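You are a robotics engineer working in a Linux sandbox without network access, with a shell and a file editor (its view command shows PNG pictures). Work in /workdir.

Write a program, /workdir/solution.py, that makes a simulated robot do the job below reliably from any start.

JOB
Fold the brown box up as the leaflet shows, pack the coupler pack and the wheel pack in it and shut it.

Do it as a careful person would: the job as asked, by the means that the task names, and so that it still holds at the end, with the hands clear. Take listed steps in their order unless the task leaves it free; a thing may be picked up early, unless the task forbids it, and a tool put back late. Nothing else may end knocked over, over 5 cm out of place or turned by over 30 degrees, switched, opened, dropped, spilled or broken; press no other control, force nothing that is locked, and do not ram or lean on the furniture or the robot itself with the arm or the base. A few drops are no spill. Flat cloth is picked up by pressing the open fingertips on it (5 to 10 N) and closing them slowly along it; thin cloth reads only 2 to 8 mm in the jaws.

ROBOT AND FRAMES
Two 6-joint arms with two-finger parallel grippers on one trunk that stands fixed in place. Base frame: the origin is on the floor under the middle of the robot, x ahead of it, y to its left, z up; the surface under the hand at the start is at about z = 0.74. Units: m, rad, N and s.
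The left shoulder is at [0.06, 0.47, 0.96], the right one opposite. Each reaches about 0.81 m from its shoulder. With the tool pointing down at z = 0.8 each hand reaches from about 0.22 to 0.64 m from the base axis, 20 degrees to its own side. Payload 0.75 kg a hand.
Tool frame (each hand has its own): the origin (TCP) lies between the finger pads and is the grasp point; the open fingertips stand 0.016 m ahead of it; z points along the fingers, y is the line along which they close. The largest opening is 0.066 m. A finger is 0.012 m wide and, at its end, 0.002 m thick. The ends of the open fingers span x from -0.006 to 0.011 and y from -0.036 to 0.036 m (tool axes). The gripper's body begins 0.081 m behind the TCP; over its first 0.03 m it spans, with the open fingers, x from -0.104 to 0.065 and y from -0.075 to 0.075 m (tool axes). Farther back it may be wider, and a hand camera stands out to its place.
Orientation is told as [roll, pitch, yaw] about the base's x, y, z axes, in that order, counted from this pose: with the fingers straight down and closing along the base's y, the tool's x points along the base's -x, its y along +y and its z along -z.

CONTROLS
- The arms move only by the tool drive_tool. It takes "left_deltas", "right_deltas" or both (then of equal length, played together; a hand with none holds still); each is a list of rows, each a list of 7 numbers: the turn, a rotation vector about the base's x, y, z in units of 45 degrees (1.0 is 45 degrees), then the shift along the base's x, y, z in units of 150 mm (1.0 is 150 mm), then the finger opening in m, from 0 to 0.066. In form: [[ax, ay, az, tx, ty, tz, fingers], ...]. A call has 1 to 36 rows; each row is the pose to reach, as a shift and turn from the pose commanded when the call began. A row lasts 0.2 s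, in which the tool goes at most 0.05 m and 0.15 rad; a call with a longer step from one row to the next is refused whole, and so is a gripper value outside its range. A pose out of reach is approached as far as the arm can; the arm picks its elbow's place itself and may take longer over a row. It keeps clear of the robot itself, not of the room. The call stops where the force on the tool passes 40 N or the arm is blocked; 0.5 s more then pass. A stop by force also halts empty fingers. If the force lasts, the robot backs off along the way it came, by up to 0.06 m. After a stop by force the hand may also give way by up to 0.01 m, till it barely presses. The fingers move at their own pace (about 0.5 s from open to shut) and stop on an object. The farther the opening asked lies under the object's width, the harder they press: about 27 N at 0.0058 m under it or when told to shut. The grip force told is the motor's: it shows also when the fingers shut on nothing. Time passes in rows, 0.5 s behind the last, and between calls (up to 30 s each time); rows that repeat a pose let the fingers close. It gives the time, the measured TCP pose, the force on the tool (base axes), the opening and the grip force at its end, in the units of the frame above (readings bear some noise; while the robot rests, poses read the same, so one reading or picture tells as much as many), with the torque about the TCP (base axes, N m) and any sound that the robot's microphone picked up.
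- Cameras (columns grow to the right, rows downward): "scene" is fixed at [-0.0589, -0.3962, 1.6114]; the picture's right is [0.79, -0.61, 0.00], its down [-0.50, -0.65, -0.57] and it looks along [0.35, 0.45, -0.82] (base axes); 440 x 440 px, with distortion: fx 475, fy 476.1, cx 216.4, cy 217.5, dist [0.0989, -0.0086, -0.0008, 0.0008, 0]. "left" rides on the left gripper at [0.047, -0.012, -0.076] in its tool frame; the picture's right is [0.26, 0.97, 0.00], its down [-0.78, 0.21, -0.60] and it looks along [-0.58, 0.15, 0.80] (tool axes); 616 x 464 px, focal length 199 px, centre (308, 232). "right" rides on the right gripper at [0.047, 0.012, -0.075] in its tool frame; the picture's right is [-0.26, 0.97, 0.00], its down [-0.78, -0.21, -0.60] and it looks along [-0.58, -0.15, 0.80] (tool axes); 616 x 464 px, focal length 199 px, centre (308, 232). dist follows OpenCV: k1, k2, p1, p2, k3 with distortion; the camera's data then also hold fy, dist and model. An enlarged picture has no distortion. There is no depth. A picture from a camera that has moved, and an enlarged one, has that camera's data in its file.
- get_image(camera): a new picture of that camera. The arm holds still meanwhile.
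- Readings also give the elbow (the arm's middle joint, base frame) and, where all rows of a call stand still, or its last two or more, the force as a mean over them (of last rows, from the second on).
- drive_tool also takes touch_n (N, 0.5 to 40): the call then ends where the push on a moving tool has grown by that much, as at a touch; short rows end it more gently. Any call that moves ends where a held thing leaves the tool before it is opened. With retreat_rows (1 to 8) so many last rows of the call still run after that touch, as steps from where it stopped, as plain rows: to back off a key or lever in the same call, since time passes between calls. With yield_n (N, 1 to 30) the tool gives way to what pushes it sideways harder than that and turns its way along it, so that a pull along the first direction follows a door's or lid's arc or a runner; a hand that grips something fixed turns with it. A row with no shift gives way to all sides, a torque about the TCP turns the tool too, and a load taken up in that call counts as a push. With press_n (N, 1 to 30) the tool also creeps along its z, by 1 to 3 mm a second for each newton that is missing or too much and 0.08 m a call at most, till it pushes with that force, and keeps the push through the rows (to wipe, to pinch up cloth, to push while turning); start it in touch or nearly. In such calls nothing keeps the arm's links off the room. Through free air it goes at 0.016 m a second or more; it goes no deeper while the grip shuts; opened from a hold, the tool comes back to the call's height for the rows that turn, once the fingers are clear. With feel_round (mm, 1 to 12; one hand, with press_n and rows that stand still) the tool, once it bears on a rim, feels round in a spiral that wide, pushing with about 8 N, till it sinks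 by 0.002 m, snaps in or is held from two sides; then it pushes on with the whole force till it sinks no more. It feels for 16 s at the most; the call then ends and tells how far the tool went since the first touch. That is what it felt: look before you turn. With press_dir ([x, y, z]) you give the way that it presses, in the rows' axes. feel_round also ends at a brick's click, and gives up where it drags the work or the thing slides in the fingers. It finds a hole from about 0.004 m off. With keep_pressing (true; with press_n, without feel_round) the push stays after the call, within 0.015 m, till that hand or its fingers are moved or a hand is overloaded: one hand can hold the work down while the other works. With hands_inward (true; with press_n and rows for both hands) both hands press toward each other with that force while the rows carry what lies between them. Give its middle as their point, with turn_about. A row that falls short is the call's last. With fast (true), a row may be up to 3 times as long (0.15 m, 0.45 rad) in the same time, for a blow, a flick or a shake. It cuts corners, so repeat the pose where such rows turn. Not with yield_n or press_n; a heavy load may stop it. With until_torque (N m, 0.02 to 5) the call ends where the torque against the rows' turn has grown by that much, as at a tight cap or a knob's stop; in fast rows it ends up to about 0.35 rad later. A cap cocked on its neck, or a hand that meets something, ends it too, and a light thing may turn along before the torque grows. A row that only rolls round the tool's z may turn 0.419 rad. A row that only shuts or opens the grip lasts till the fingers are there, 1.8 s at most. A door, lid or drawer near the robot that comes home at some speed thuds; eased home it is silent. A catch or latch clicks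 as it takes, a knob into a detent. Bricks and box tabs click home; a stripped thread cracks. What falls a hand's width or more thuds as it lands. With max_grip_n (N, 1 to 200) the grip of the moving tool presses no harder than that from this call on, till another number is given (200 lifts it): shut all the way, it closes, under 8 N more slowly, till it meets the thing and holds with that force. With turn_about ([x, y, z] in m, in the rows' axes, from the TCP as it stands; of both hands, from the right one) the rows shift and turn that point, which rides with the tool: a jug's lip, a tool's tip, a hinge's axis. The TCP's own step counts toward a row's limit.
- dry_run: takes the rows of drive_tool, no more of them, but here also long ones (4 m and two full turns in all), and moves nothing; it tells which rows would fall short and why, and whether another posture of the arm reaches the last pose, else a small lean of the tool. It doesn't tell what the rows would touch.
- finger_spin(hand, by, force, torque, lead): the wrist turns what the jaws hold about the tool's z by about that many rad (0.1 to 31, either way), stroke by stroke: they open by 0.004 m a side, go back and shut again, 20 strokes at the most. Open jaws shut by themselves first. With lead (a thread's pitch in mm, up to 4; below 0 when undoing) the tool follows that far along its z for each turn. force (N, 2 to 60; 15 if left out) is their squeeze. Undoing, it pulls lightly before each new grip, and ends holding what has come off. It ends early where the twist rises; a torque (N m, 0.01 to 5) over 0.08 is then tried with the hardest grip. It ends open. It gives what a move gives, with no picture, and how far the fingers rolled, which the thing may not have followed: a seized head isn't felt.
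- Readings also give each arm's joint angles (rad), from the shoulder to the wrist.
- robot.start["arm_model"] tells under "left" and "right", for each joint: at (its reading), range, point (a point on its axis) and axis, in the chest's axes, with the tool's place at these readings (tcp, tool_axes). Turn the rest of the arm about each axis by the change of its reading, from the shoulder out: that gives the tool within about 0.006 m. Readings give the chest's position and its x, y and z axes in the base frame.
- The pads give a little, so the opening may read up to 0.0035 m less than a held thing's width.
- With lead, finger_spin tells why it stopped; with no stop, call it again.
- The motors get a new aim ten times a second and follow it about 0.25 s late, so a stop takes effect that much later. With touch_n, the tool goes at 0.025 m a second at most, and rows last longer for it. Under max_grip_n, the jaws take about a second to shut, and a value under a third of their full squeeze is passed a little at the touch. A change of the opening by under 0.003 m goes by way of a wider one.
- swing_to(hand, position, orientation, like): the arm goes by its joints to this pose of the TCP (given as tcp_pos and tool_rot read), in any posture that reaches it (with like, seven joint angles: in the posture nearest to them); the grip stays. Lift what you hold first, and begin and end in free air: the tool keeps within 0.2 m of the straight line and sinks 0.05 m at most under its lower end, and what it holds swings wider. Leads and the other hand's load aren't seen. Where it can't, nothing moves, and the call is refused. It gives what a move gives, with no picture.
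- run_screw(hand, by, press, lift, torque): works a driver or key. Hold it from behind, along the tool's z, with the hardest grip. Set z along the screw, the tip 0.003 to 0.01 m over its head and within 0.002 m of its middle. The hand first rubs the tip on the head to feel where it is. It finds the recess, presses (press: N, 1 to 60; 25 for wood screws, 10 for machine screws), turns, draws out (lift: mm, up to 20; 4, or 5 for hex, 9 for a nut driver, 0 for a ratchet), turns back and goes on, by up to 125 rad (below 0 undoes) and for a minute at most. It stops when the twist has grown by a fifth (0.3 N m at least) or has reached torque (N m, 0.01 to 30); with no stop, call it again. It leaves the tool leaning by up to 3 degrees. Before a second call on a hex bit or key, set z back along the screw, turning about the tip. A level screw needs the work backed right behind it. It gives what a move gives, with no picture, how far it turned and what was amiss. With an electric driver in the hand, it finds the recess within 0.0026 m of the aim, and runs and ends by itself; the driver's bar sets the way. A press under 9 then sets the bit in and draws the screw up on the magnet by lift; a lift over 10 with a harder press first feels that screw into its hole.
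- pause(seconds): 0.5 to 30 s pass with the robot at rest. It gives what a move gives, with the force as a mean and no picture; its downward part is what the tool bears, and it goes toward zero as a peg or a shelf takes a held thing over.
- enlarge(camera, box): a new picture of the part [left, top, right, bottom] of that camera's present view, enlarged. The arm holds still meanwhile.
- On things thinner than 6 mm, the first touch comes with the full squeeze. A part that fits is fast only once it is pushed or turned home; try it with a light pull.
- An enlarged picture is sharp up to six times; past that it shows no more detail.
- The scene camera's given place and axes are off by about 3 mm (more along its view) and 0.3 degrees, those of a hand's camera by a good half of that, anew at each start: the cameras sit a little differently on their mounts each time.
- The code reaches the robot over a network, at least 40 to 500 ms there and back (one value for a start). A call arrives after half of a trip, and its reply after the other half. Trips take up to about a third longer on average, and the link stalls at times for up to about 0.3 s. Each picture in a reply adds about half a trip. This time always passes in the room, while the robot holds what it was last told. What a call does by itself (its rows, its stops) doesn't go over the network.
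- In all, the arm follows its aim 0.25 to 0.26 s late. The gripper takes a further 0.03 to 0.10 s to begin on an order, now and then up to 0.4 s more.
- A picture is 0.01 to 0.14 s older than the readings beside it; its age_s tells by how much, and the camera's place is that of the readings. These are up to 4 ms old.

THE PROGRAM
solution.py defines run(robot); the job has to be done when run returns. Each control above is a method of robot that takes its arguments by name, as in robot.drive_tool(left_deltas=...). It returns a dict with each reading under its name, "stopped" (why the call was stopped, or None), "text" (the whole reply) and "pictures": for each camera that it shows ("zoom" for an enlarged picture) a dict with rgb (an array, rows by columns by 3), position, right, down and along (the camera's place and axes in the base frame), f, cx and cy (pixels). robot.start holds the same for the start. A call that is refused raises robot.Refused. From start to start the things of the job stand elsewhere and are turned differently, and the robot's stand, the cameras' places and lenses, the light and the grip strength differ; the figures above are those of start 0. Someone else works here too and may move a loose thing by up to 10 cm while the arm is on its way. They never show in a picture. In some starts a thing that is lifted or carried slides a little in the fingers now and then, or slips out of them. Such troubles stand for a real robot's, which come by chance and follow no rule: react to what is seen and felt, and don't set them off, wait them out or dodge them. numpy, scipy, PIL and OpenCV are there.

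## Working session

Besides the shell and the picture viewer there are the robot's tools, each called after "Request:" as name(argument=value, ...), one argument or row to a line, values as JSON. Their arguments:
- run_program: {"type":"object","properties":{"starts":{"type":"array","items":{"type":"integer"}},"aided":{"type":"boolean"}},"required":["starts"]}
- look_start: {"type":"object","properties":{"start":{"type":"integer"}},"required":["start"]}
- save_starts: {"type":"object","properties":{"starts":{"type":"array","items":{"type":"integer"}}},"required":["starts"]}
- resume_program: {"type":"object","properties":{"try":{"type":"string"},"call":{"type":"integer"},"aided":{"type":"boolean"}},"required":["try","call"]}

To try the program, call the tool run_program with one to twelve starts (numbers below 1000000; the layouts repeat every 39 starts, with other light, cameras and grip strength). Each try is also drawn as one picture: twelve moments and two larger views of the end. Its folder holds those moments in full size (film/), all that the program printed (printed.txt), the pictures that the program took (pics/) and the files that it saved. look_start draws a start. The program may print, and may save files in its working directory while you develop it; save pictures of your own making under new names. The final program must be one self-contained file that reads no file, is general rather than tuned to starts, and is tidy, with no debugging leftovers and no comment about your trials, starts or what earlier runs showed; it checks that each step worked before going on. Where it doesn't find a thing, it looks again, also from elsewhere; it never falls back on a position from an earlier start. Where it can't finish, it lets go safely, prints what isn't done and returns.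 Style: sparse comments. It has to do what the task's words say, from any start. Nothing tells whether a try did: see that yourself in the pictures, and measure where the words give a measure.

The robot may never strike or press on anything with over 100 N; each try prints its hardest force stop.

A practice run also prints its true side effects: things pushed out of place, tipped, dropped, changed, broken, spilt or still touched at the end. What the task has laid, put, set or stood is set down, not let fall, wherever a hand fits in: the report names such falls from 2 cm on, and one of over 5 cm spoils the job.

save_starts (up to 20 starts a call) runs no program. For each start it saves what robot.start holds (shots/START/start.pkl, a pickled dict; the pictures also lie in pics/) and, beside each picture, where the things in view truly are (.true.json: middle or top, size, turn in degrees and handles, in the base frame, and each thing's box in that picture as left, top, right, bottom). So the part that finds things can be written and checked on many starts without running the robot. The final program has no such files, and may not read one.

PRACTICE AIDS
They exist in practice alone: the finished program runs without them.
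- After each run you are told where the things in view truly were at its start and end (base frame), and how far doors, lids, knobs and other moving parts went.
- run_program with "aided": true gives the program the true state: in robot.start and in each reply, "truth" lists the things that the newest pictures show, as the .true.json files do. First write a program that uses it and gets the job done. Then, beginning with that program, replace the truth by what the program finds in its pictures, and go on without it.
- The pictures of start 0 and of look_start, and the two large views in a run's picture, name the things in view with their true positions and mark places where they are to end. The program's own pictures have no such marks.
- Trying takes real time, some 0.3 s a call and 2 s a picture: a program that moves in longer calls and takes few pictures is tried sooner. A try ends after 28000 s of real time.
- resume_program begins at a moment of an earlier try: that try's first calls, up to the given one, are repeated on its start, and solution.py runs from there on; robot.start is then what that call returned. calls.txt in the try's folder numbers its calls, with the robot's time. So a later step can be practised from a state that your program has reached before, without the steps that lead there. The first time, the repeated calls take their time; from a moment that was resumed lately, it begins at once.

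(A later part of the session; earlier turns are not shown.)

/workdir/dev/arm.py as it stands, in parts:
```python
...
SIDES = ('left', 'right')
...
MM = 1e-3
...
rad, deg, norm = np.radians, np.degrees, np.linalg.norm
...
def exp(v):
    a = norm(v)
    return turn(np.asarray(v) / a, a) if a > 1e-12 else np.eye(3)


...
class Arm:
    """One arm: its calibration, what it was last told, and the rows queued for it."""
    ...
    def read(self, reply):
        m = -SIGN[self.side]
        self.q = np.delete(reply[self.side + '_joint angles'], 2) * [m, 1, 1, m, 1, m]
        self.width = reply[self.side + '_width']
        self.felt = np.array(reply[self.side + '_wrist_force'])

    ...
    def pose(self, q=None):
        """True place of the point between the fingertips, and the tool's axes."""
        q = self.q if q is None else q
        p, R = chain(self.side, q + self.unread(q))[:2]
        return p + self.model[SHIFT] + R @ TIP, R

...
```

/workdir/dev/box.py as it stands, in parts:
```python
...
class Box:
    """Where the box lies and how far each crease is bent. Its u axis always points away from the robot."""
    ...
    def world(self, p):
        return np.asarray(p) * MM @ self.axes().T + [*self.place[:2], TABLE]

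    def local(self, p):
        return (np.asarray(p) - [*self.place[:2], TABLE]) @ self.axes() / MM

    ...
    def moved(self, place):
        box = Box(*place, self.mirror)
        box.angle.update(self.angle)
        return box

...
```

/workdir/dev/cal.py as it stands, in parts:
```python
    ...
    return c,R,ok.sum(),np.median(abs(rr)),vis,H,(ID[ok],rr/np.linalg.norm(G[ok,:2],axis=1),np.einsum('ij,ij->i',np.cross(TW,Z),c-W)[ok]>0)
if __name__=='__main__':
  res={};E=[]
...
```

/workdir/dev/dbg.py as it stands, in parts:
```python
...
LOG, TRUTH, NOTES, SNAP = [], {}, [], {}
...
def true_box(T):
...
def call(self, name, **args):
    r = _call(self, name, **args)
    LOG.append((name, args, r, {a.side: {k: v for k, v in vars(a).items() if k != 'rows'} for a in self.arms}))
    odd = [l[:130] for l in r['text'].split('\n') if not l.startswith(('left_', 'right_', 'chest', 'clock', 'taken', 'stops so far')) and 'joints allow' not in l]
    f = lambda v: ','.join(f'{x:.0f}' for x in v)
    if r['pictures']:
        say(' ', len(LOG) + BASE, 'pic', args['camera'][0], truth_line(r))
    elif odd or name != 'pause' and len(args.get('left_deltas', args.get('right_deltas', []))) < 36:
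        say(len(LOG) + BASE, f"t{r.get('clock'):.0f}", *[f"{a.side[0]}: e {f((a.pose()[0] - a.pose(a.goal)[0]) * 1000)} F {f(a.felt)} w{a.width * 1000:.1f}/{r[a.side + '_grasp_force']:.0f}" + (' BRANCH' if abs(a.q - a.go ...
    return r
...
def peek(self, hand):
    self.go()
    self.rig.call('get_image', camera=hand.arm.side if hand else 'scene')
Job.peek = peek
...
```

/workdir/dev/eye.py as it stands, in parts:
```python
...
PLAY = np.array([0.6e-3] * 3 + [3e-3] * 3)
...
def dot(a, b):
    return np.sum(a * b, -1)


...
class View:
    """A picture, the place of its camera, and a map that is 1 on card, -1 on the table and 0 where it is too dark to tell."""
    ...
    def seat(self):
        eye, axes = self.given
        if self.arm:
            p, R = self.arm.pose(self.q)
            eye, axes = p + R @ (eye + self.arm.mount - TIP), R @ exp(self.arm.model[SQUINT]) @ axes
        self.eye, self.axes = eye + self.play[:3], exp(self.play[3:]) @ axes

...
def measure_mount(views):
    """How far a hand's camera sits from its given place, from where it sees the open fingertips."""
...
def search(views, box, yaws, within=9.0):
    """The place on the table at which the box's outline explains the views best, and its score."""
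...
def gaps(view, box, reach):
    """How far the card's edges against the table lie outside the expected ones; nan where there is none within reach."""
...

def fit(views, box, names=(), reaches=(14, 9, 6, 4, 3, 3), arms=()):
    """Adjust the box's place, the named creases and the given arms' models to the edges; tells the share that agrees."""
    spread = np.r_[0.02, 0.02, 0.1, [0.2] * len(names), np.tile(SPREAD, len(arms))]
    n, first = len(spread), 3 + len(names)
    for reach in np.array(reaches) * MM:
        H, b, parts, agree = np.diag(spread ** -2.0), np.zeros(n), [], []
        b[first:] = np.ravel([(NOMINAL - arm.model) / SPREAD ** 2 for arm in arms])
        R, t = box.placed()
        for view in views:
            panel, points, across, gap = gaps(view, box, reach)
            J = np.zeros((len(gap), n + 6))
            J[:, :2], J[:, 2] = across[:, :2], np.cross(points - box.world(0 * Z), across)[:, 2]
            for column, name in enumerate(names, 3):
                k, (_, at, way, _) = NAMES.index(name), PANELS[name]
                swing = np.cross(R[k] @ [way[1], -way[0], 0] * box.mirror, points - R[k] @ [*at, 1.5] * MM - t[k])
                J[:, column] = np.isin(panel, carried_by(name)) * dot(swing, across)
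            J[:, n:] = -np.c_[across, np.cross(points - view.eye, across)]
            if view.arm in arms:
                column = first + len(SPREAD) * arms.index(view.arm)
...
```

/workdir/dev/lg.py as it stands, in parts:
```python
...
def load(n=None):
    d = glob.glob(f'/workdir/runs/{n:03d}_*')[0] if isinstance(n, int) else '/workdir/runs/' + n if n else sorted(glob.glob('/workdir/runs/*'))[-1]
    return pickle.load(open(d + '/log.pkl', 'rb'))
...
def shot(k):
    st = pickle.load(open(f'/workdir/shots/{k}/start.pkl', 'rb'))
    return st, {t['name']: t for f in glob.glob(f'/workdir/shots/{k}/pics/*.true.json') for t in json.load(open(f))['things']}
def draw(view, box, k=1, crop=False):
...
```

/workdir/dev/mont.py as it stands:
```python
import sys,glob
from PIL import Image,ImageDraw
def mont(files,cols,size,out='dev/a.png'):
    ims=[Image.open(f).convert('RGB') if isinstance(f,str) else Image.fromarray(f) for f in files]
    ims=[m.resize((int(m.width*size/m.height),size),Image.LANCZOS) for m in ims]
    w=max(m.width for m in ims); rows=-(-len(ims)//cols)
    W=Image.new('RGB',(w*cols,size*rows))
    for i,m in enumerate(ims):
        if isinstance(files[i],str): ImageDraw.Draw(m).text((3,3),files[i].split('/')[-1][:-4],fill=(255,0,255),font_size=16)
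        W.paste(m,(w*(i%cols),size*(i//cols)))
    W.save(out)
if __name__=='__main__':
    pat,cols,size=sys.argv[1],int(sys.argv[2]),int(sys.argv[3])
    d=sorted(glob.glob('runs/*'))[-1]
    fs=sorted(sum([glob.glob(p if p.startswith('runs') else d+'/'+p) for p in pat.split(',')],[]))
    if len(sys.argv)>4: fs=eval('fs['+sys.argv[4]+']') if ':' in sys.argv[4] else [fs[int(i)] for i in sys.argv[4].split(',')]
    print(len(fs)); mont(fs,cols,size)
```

View /workdir/start0/pics/000_scene.png

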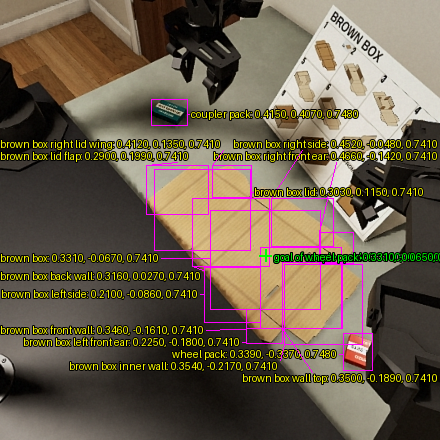

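```bash
cd /workdir; cat > dev/t1.py <<'EOF'
exec(open('/workdir/dev/lg.py').read())
import time
np.set_printoptions(precision=1, suppress=True)
def setup(name):
    L = load(name)
    k = int(name.split('start')[1]) % 39
    st, T = shot(k)
    arms = [Arm(s, st) for s in SIDES]
    views = []
    for e in L:
        if e[0] == 'get_image' and e[1]['camera'] != 'scene':
            side = e[1]['camera']; arm = arms[SIDES.index(side)]
            arm.q = e[3][side]['q']
            views.append(View(e[2]['pictures'][side], arm))
    TRUTH.clear(); TRUTH.update(T)
    return st, T, arms, views, true_box(T)
if __name__ == '__main__':
  for s in (2, 3, 12, 15, 16, 17, 31):
    st, T, arms, views, tb = setup(f'045_start{s}')
    t0 = time.time()
    scene = View(st['pictures']['scene'])
    best = max((search([scene], Box(0.37, -0.06, 0, m), rad(np.arange(-50, 51, 2.5))) + (m,) for m in (1, -1)), key=lambda t: t[0])
    box = Box(*best[1], best[2]); q0 = fit([scene], box)
    print(s, 'scene', (box.place - tb.place) * [1000, 1000, 57.3], round(q0, 2), round(time.time() - t0, 1))
    for arm in arms:
        arm.mount = measure_mount([v for v in views if v.arm is arm])
    for v in views: v.seat()
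    for v in views[:12]:
        sc, pl = search([v], box, box.place[2] + rad(np.arange(-10, 10.1, 2)), 0.06)
        print('   ', v.arm.side[0], (pl - tb.place) * [1000, 1000, 57.3], end='')
    print()
EOF
cd dev; python3 t1.py
```

```text
2 scene [-1.6 -4.8 -0.1] 0.92 0.3
    l [-9.   5.7  1.9]    r [ -9.  -14.3  -0.1]    l [-9.  10.7  1.9]    r [-14.  -29.3  -0.1]    l [-4.  10.7  1.9]    r [ -4.  -34.3  -0.1]    l [-9.  10.7  1.9]    r [  1.  -14.3  -0.1]    l [-9.   5.7  1.9]    r [-19.  -14.3  -0.1]    l [-4.  10.7  1.9]    r [-9.  -4.3 -0.1]
3 scene [-8.5 -1.7  0.2] 0.8 0.3
    l [-15.1 -13.6   2.2]    r [ 9.9 -3.6 -1.8]    l [-10.1 -28.6   4.2]    r [  4.9 -13.6   0.2]    l [-10.1  -8.6   2.2]    r [ 4.9 -3.6  2.2]    l [-5.1  1.4  4.2]    r [4.9 1.4 2.2]    l [ 4.9 -8.6  6.2]    r [-5.1 -3.6  0.2]    l [19.9  1.4  6.2]    r [ -5.1 -18.6   0.2]
12 scene [ 0.8  2.9 -0.3] 0.8 0.3
    l [ 7.  20.5 -0.3]    r [-13.    0.5  -2.3]    l [-18.   55.5   1.7]    r [-13.    5.5  -4.3]    l [-13.   30.5   3.7]    r [-8.  -4.5 -2.3]    l [17.  10.5 -0.3]    r [-13.  -14.5  -4.3]    l [-8.   5.5 -0.3]    r [-13.    0.5  -4.3]    l [-38.   10.5  -4.3]    r [-8.  15.5 -6.3]
15 scene [-3.5 -9.8  0.3] 0.92 0.3
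    l [-15.9  -7.    2.3]    r [-10.9   3.   -5.7]    l [-10.9  -7.    2.3]    r [-5.9 18.  -5.7]    l [-10.9  -2.    2.3]    r [-5.9  3.  -5.7]    l [-15.9   8.    2.3]    r [-0.9 -2.  -5.7]    l [  9.1 -12.    6.3]    r [ 9.1 43.  -5.7]    l [14.1 -7.   4.3]    r [ 4.1 13.  -5.7]
16 scene [-5.6 -2.1  0.1] 0.95 0.3
    l [-15.6  -1.   -3.9]    r [-10.6 -16.   -1.9]    l [-10.6   4.   -3.9]    r [ -5.6 -31.   -3.9]    l [4.4 4.  0.1]    r [ -0.6 -36.    0.1]    l [-20.6  -1.   -3.9]    r [  4.4 -26.   -1.9]    l [-25.6  14.   -5.9]    r [-20.6 -31.    0.1]    l [-10.6  -1.   -3.9]    r [-10.6  -1.   -1.9]
17 scene [-0.2 -6.6  0.1] 0.82 0.3
    l [-6.8 36.1  0.1]    r [-11.8  11.1  -7.9]    l [-26.8  46.1   6.1]    r [-16.8  11.1  -9.9]    l [-11.8  21.1  -3.9]    r [-11.8   1.1  -7.9]    l [-6.8  6.1 -3.9]    r [-11.8 -13.9  -9.9]    l [-16.8  41.1  10.1]    r [-6.8 11.1 -9.9]    l [-16.8  31.1   4.1]    r [ 3.2  1.1 -9.9]
31 scene [-22.6  -6.    0.3] 0.84 0.3
    l [-10.5  36.8   0.3]    r [-10.5  -8.2  -3.7]    l [-45.5  46.8  -9.7]    r [-15.5 -13.2  -3.7]    l [-25.5  46.8  -5.7]    r [ -5.5 -13.2  -3.7]    l [ 9.5 41.8  2.3]    r [-0.5 -8.2 -1.7]    l [-45.5  46.8  -3.7]    r [-15.5  -3.2  -3.7]    l [-65.5  31.8  -3.7]    r [-10.5  -3.2  -1.7]
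```

```bash
cd /workdir; python3 dev/mont.py 'runs/045_start3/pics/0[0-2]*.png' 4 280 3:19
```

```text
15
```

View /workdir/dev/a.png

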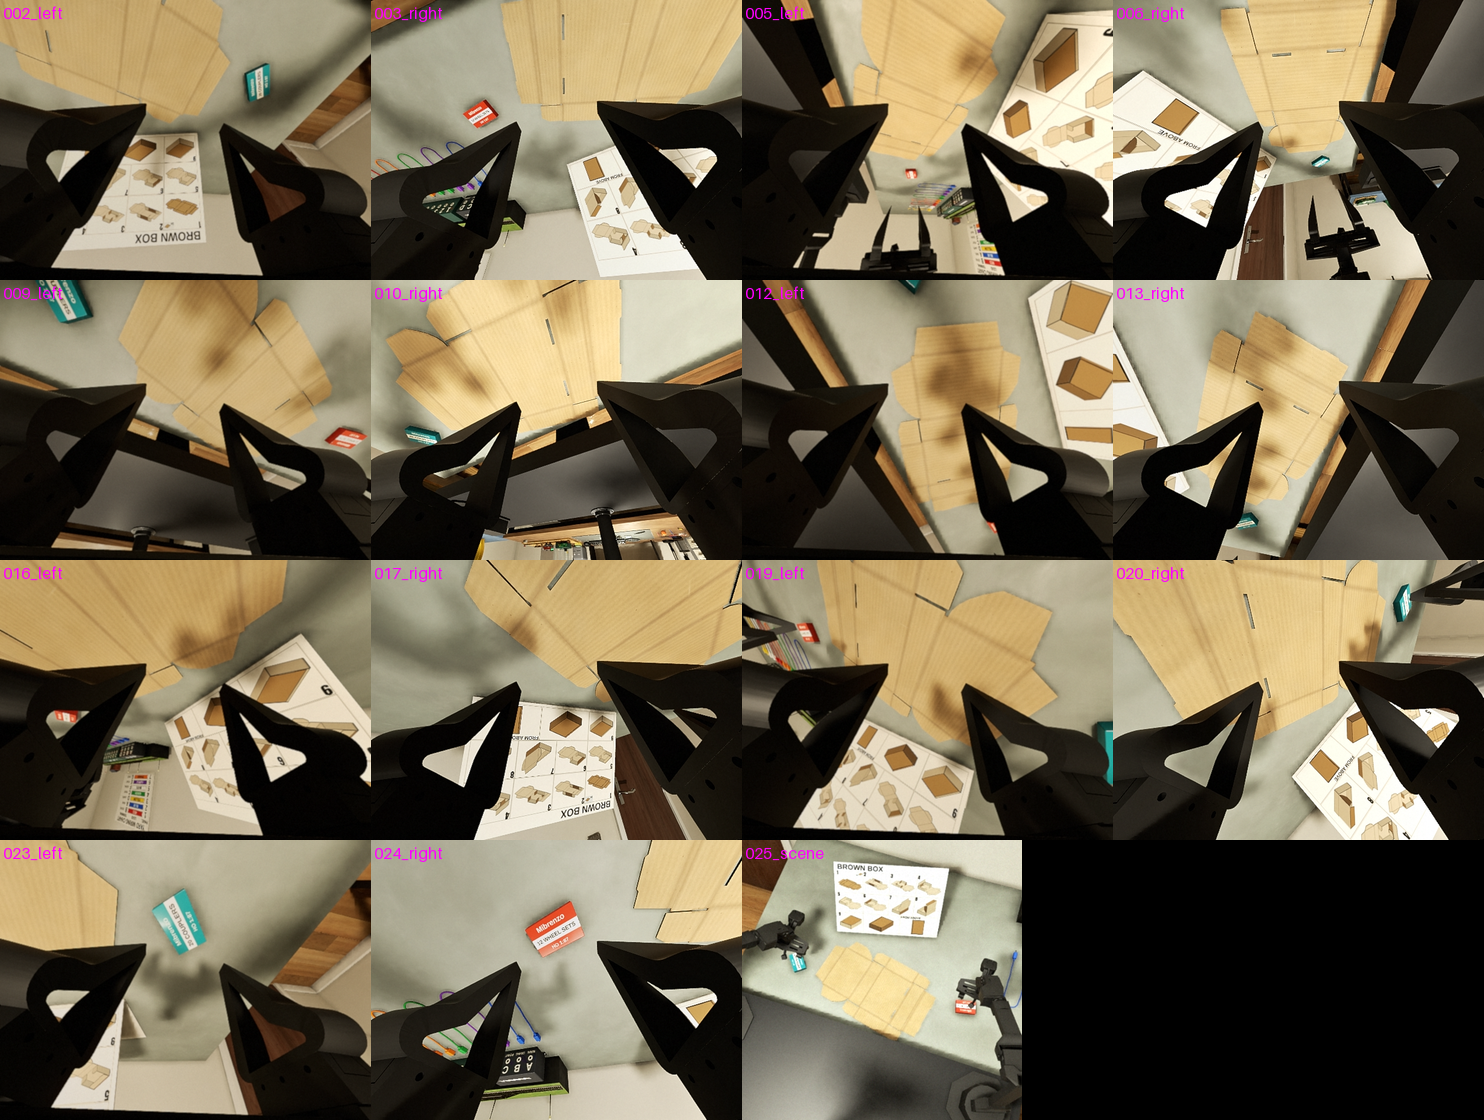

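```bash
cd /workdir; python3 - <<'EOF'
s = open('dev/eye.py').read()
s = s.replace('''def fit(views, box, names=(), reaches=(14, 9, 6, 4, 3, 3), arms=()):''', '''def wide_gaps(view, box, reach):
    """The same from a search over the table, for a camera that may be far off."""
    found = box.moved(search([view], box, box.place[2] + np.linspace(-2.4, 2.4, 13) * reach, reach)[1])
    panel, seen, across, _ = gaps(view, found, 15 * MM)
    points = box.world(found.local(seen))
    return panel, points, across, dot(seen - points, across)


def fit(views, box, names=(), reaches=(14, 9, 6, 4, 3, 3), arms=()):''')
s = s.replace("panel, points, across, gap = gaps(view, box, reach)\n            J", "panel, points, across, gap = (gaps if reach < 0.03 else wide_gaps)(view, box, reach)\n            J")
open('dev/eye.py', 'w').write(s)
s = open('dev/t1.py').read()
s = s[:s.index("    for v in views[:12]:")] + '''    q = fit(views[:12], box, reaches=(90, 40, 20, 14, 9, 6, 4, 3, 3, 3), arms=arms)
    print('  fit', round(q, 2), (box.place - tb.place) * [1000, 1000, 57.3], round(time.time() - t0, 1))
    for a in arms: print('  ', a.side, a.model * 1000, a.mount * 1000)
    print('   play', np.abs([v.play for v in views[:12]]).max(0) * 1000, [round(fit([v], box.moved(box.place), reaches=(3,)), 2) for v in views])
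    if s == int(sys.argv[1]): mont([draw(v, box) for v in views[:12]], 4, 300, '/workdir/dev/a.png')
'''
open('dev/t1.py', 'w').write(s)
EOF
cd dev; python3 t1.py 31 | sed 's/np.float64//g'
```

```text
2 scene [-1.6 -4.8 -0.1] 0.92 0.3
  fit 0.97 [0.9 4.3 0.2] 1.7
   left [-2.1 -0.4 -7.6 23.7 -1.5  8.9  0.  -0.1  3.5  0.5 -0.6 -0.   0.5 -1.9 -0.1  0.  -1.   0.8] [-3.3 -0.8  0.7]
   right [  6.    2.3 -10.6   7.3 -26.  -15.6   0.   -0.2   3.    0.4  -0.6  -0.   -0.5   1.9  -2.1   0.3  -0.6  -0.1] [-1.3  0.7  1.4]
   play [0.2 0.2 0.3 0.8 1.2 1.5] [(0.98), (0.98), (0.98), (0.98), (0.95), (0.98), (0.97), (0.97), (0.94), (0.98), (0.98), (0.96), (0.28), (0.06)]
3 scene [-8.5 -1.7  0.2] 0.8 0.3
  fit 0.92 [-0.2  3.1 -0.1] 1.7
   left [-17.5   8.7 -14.4  89.3  -0.3   8.7   0.    0.2   3.2  -0.3  -2.4  -0.   -3.8  -5.6   0.4  -0.4  -1.6   1.1] [ 2.2  0.5 -0.9]
   right [-14.4   6.6 -11.   31.8  23.8  -8.8   0.   -0.3   2.7  -0.4  -1.1  -0.    3.8   5.6  -0.5  -1.1   1.9   0.4] [-1.5 -0.5  1. ]
   play [0.6 0.3 0.4 3.1 1.9 0.9] [(0.93), (0.9), (0.99), (0.94), (0.88), (0.89), (0.92), (0.93), (0.92), (0.93), (0.93), (0.9), (0.05), (0.12)]
12 scene [ 0.8  2.9 -0.3] 0.8 0.3
  fit 0.86 [ 0.9 -6.6  0.1] 1.7
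   left [ 16.3   0.8 -14.6 -79.7   3.3  44.4   0.   -0.2   2.7   0.3   1.3  -0.    2.8  -0.6   0.3   0.4  -2.   -0.5] [-2.5 -0.3  1.6]
   right [  7.2   3.5  -5.1 -46.8 -15.9 -32.1   0.   -0.    3.6  -1.2  -2.6  -0.   -2.8   0.6  -0.9   1.8  -1.5  -0.9] [ 1.2  0.9 -0.5]
   play [0.3 0.6 0.4 3.1 1.7 1.4] [(0.95), (0.97), (0.84), (0.9), (0.76), (0.79), (0.83), (0.78), (0.93), (0.94), (0.93), (0.86), (0.0), (0.48)]
15 scene [-3.5 -9.8  0.3] 0.92 0.3
  fit 0.95 [ 1.8  0.8 -0.1] 1.6
   left [-16.1   2.4  -8.8  57.7  -6.8   3.7   0.   -0.1   3.3   0.3  -1.9  -0.    0.   -3.8  -0.2  -2.3  -2.6   0.6] [ 2.2 -2.  -2.4]
   right [ 16.1   6.6 -11.4 -41.  -12.7 -64.1   0.    0.1   2.8   0.7  -0.8  -0.   -0.    3.8  -0.4   0.3   0.8  -0.9] [ 0.4 -0.1 -0.4]
   play [0.3 0.3 0.3 1.5 1.7 1.7] [(1.0), (0.99), (0.98), (0.98), (0.95), (0.98), (0.91), (0.96), (0.75), (0.68), (0.9), (0.89), (0.13), (0.0)]
16 scene [-5.6 -2.1  0.1] 0.95 0.3
  fit 0.88 [3.6 0.7 0.2] 1.6
   left [  6.9   2.2  -9.8   1.7  -2.  -76.6   0.   -0.3   3.1  -0.2  -0.8  -0.    1.2  -3.   -0.6  -0.2   0.3  -0.9] [-1.1  1.2  1.9]
   right [  3.1   4.8  -7.6 -14.9 -39.1 -27.9   0.    0.    3.3  -0.1  -2.9  -0.   -1.2   3.   -0.   -0.1  -2.1  -1.3] [-1.8 -0.4  2.5]
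   play [0.3 0.2 0.3 2.5 1.5 1. ] [(0.8), (0.92), (0.83), (0.51), (0.88), (0.95), (0.96), (0.94), (0.95), (0.76), (0.98), (0.88), (0.0), (0.0)]
17 scene [-0.2 -6.6  0.1] 0.82 0.3
  fit 0.84 [ 1.  -6.2 -0.3] 1.7
   left [ 11.3   0.1 -16.4 -65.5   1.3 -28.8   0.    0.1   2.8  -0.3   0.4  -0.    3.5  -2.   -0.3   0.7  -0.8  -0.9] [ 0.9  0.5 -1.1]
   right [ 18.6   3.8  -9.9 -78.9 -12.4 -97.5   0.   -0.2   3.4   1.9  -1.2  -0.   -3.5   2.   -1.    1.4  -1.3  -2.3] [ 0.6  0.8 -3. ]
   play [0.2 0.2 0.3 1.3 1.6 1.2] [(0.94), (0.95), (0.79), (0.88), (0.78), (0.79), (0.75), (0.7), (0.89), (1.0), (0.97), (0.88), 0.0, (0.05)]
31 scene [-22.6  -6.    0.3] 0.84 0.3
  fit 0.96 [ 2.5 -3.8 -0.4] 1.7
   left [-11.6  -1.7 -11.3 -19.3 -69.8  35.    0.   -0.3   3.    1.3   1.8  -0.   -1.9   1.1  -0.3  -1.2  -0.8   0.5] [0.4 0.9 0.2]
   right [ -4.6   1.5  -1.1  -4.9 -13.1 -38.7   0.   -0.2   3.2  -0.2  -1.1  -0.    1.9  -1.1   0.5   1.5  -2.3  -0.4] [-0.3 -1.9  2.1]
   play [0.3 0.4 0.3 1.3 1.4 1.8] [(0.99), (0.97), (0.97), (0.95), (0.97), (0.96), (0.96), (0.97), (0.99), (0.86), (0.98), (0.89), (0.03), (0.3)]
```

View /workdir/dev/a.png

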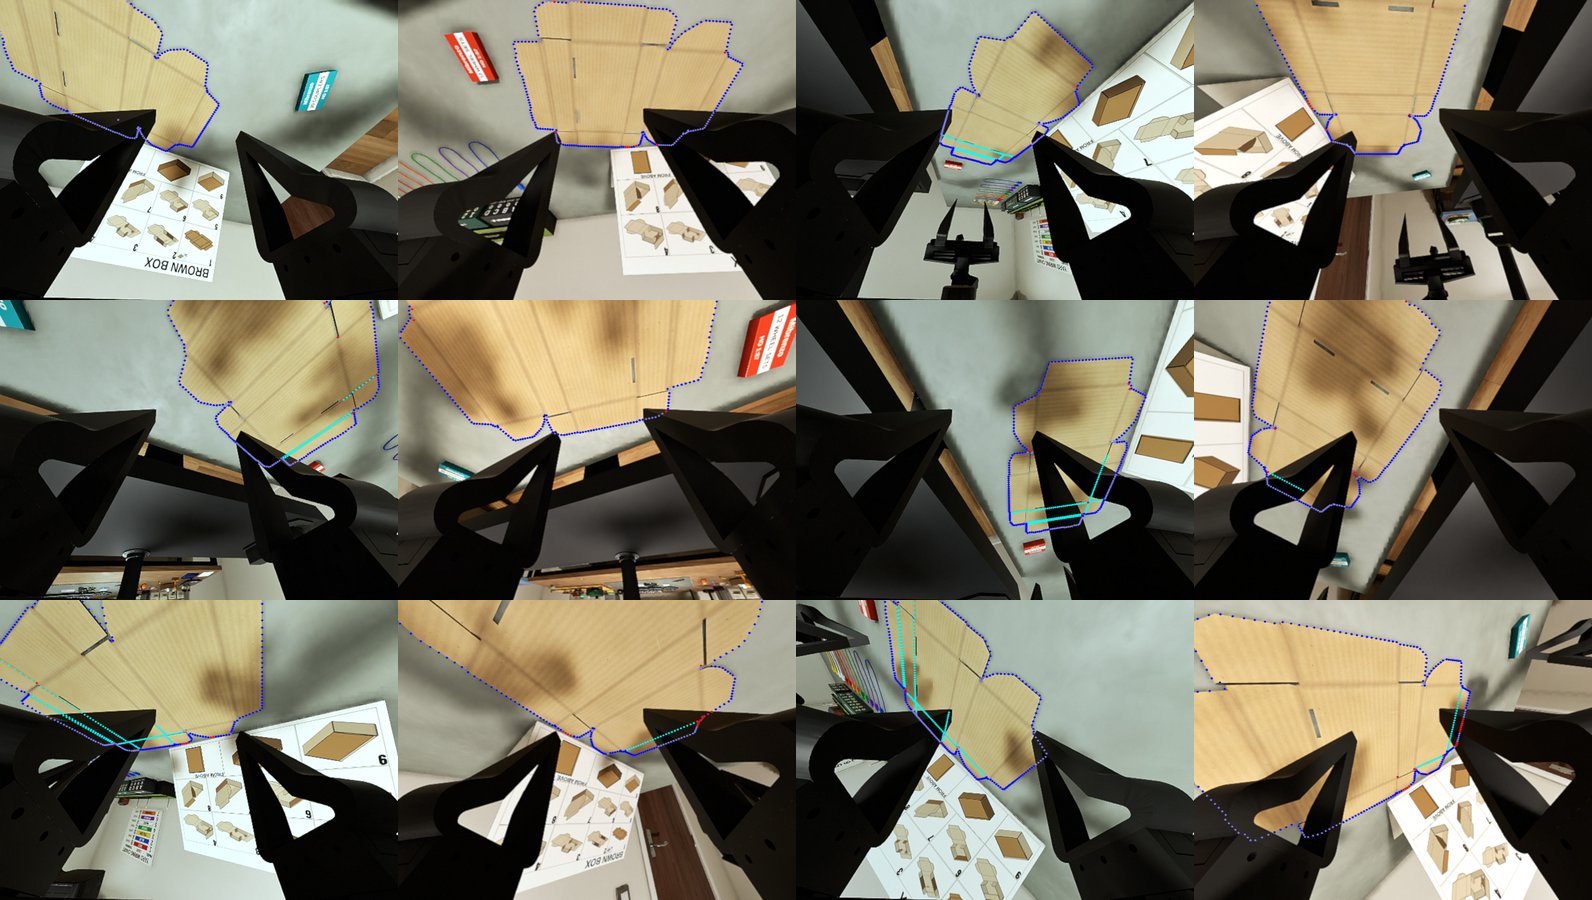

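```bash
cd /workdir; sed -i 's/^SPREAD = .*/SPREAD = np.array([15, 10, 15, 50, 35, 50, 1, 1, 2, 4, 3, 1, 5, 5, 2, 3, 3, 3]) * 1e-3/' dev/arm.py
cat > dev/t2.py <<'EOF'
exec(open('/workdir/dev/t1.py').read().split("if __name__")[0])
def calib(st, arms, views):
    scene = View(st['pictures']['scene'])
    best = max((search([scene], Box(0.37, -0.06, 0, m), rad(np.arange(-50, 51, 2.5))) + (m,) for m in (1, -1)), key=lambda t: t[0])
    box = Box(*best[1], best[2]); fit([scene], box)
    for arm in arms: arm.mount = measure_mount([v for v in views if v.arm is arm])
    for v in views: v.seat()
    return box, fit(views, box, reaches=(90, 40, 20, 14, 9, 6, 4, 3, 3, 3), arms=arms)
def tiperr(v, box):
    global PLAY
    v.seat(); keep = PLAY; PLAY = keep * 8
    b = box.moved(box.place); q = fit([v], b, reaches=(9, 6, 4, 3, 3)); PLAY = keep
    tip = v.arm.pose(v.q)[0]; eye0 = v.eye - v.play[:3]
    t2 = v.eye + exp(v.play[3:]) @ (tip - eye0)
    return b.local(t2) - box.local(tip)
if __name__ == '__main__':
  for s in (2, 3, 12, 15, 16, 17, 31):
    out = []
    for k in range(6):
        st, T, arms, views, tb = setup(f'045_start{s}')
        box, q = calib(st, arms, [v for i, v in enumerate(views[:12]) if i // 2 != k])
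        out += [tiperr(v, box) for v in views[2 * k:2 * k + 2]]
    print(s, ' '.join(f'{norm(e):.1f}' for e in out), np.abs(out).max(0))
EOF
cd dev; python3 t2.py
```

```text
2 0.5 0.8 0.7 0.7 1.0 0.6 1.1 0.6 0.7 0.5 1.1 0.7 [0.9 1.  0.9]
3 0.7 1.7 2.1 1.3 1.9 0.5 2.6 0.9 1.0 0.6 2.7 1.6 [2.4 1.5 1.4]
12 1.9 2.4 0.7 1.6 0.8 1.2 1.9 2.3 1.1 0.8 1.6 1.1 [1.9 1.8 1.8]
15 1.2 0.8 1.6 1.4 3.0 0.8 0.6 0.5 0.8 2.3 1.3 0.8 [3.  2.2 1.3]
16 1.6 0.8 1.5 1.4 1.0 1.7 1.3 1.5 0.8 1.0 1.3 1.3 [1.3 1.1 1. ]
17 0.8 0.3 1.3 1.0 1.0 1.7 1.0 1.8 1.4 0.3 0.9 1.7 [1.7 1.5 1.3]
31 1.9 0.7 0.6 1.6 0.6 1.7 1.2 1.0 1.0 1.1 0.6 0.8 [1.7 1.2 1. ]
```

```bash
cd /workdir/dev; cat > t3.py <<'EOF'
exec(open('/workdir/dev/lg.py').read())
for s in (2, 3, 12, 15, 16, 17, 31):
    L = load(f'045_start{s}'); st, T = shot(s); out = []
    for i, e in enumerate(L):
        for t in e[2].get('truth', []):
            if t['name'] in ('coupler pack', 'wheel pack', 'brown box'):
                d = norm(np.array(t['centre']) - T[t['name']]['centre'])
                if d > 0.003: out.append((i, t['name'], round(d, 3)))
    print(s, out)
print([n for n in T if not n.startswith('brown')], T.get('leaflet'))
for k in range(39):
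    st, T = shot(k); b = T['brown box']; l = [t for n, t in T.items() if 'leaflet' in n][0]
    f = lambda t: f"{t['centre'][0]*1000:4.0f} {t['centre'][1]*1000:4.0f} {t['yaw']:4.0f}"
    print(f'{k:2d}', f(b), '| L', f(l), '| C', f(T['coupler pack']), '| W', f(T['wheel pack']))
EOF
python3 t3.py
```

```text
2 []
3 []
12 []
15 []
16 []
17 []
31 []
['coupler pack', 'wheel pack'] NoneTraceback (most recent call last):
  File "/workdir/dev/t3.py", line 12, in <module>
    st, T = shot(k); b = T['brown box']; l = [t for n, t in T.items() if 'leaflet' in n][0]
                                             ~~~~~~~~~~~~~~~~~~~~~~~~~~~~~~~~~~~~~~~~~~~^^^
IndexError: list index out of range
```

```bash
cd /workdir/dev; cat top.py ov.py | head -50; cat ../runs/045_start31/printed.txt; sed -i "s/; l = \[t for.*//; s/'| L', f(l), //" t3.py; python3 t3.py | tail -39
```

```text
import pickle,numpy as np,cv2,json
from PIL import Image
def proj(c,P):
    D=P-c['position'];z=D@c['along'];x=D@c['right']/z;y=D@c['down']/z
    if 'dist' in c:
        k1,k2,p1,p2,k3=c['dist'];r=x*x+y*y;s=1+k1*r+k2*r*r
        x,y=x*s+2*p1*x*y+p2*(r+2*x*x),y*s+p1*(r+2*y*y)+2*p2*x*y
    return (c['f']*x+c['cx']-.5).astype('f4'),(c.get('fy',c['f'])*y+c['cy']-.5).astype('f4')
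C=[pickle.load(open(f'shots/{s}/start.pkl','rb'))['pictures']['scene'] for s in range(39)]
print({c.get('model') for c in C},[int(c['f']) for c in C])
xs=np.arange(0.12,0.26,0.002);zs=np.arange(0.78,0.88,0.002)
S=0
for c in C:
    Xg,Zg=np.meshgrid(xs,zs);g=c['rgb'].mean(2).astype('f4')
    for y in np.arange(-0.2,0.2,0.02):
        v=cv2.remap(g,*proj(c,np.dstack([Xg,Xg*0+y,Zg])),cv2.INTER_LINEAR);S=S+np.clip(np.diff(v,axis=1),0,None)**2
i,j=np.unravel_index(S.argmax(),S.shape);print('platform edge',xs[j]+.001,zs[i])
ims=[]
for s,c in enumerate(C):
    Yg,Xg=np.meshgrid(np.arange(0.7,-0.6,-0.005),np.arange(0.85,0.0,-0.005))
    o=cv2.remap(c['rgb'],*proj(c,np.dstack([Xg,Yg,Xg*0+.741])),cv2.INTER_LINEAR)
    o[10::20,::4]=(0,255,255);o[::4,140]=(0,255,255)
    cv2.putText(o,str(s),(3,165),0,0.5,(255,0,255),2);ims.append(o)
ims+=[ims[0]*0]*3
Image.fromarray(np.vstack([np.hstack(ims[i*7:i*7+7]) for i in range(6)])).save('dev/a.png')
import json,pickle,numpy as np
from PIL import Image
ims=[]
for s in range(39):
    d=json.load(open(f'shots/{s}/pics/000_scene.true.json'))
    T={t['name']:t for t in d['things']}
    st=pickle.load(open(f'shots/{s}/start.pkl','rb'))
    b=T['brown box']
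    print(s,b['centre'],b['size'],b['yaw'],'lid',T['brown box lid']['centre'][:2], *[(T[n]['centre'][:2],T[n]['size'],T[n]['yaw']) if n in T else None for n in ['coupler pack','wheel pack']], [n for n in T if 'brown' not in n and 'pack' not in n], np.round(st['pictures']['scene']['position'],2), st['chest position'])
    ims.append(st['pictures']['scene']['rgb'])
for k in range(0,39,12):
    sub=ims[k:k+12]
    while len(sub)<12: sub.append(np.zeros_like(ims[0]))
    Image.fromarray(np.vstack([np.hstack(sub[i*4:i*4+4]) for i in range(3)])).save(f'dev/ov{k}.png')
 0  331  -67    9 | C  415  407  114 | W  339 -337  120
 1  357   -9   -8 | C  313  369   94 | W  481 -398   45
 2  434   14 -174 | C  411  297  124 | W  331 -339  115
 3  355  -56  -13 | C  373  331 -142 | W  402 -366  102
 4  399    7  -23 | C  347  333   90 | W  423 -285  -15
 5  347 -109  -38 | C  477  218  138 | W  537 -302  141
 6  297  -91    7 | C  356  309 -135 | W  510 -394 -155
 7  411 -176   -2 | C  368  237  -45 | W  627 -479  -51
 8  422  -24   11 | C  469  348 -152 | W  448 -303   58
 9  357 -129    4 | C  404  294  -12 | W  375 -390  -90
10  435  -52   -9 | C  406  349  -77 | W  465 -356 -126
11  390   -8   13 | C  348  402 -135 | W  402 -427 -147
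12  408  -61   22 | C  326  358  -68 | W  346 -269  -46
13  372  -90   -6 | C  568  261  118 | W  326 -369   21
14  381  -17   18 | C  317  509 -108 | W  299 -315   85
15  291  -63  -18 | C  324  294  -49 | W  422 -434   94
16  446  -29    1 | C  525  347   39 | W  381 -305   77
17  392 -106   37 | C  541  415   36 | W  417 -464   12
18  416  -39    9 | C  314  390   87 | W  368 -308  -43
19  285  -60   10 | C  441  307 -149 | W  386 -341 -132
20  338   48  -13 | C  532  350  -14 | W  461 -332  106
21  356  -74    5 | C  309  290   97 | W  331 -323  -45
22  425  -63  165 | C  470  285  101 | W  375 -446   11
23  391  -13   16 | C  323  370  142 | W  391 -348  148
24  360 -100    8 | C  402  307 -130 | W  426 -444  -49
25  342  -17  -11 | C  324  497   76 | W  455 -334  162
26  319 -120  -24 | C  394  269  142 | W  344 -409 -171
27  342  -14  -13 | C  588  349 -150 | W  475 -424  -88
28  363  -66  -36 | C  566  314 -140 | W  304 -354   49
29  436 -114   27 | C  506  356   27 | W  393 -397  155
30  430 -125   27 | C  485  330  110 | W  436 -415 -152
31  416 -182  -15 | C  339  307 -158 | W  291 -415  173
32  384   -3   -8 | C  401  362 -105 | W  274 -239  -89
33  366 -149    1 | C  304  261   98 | W  507 -342  -86
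34  386 -103   -3 | C  477  303  -16 | W  624 -408  154
35  364  -37   35 | C  400  344  -22 | W  321 -347  103
36  387   26  -25 | C  569  377  -59 | W  316 -219  -59
37  291  -96    4 | C  330  280   27 | W  369 -378  176
38  460  -91   -3 | C  294  383   -5 | W  417 -341   75
```

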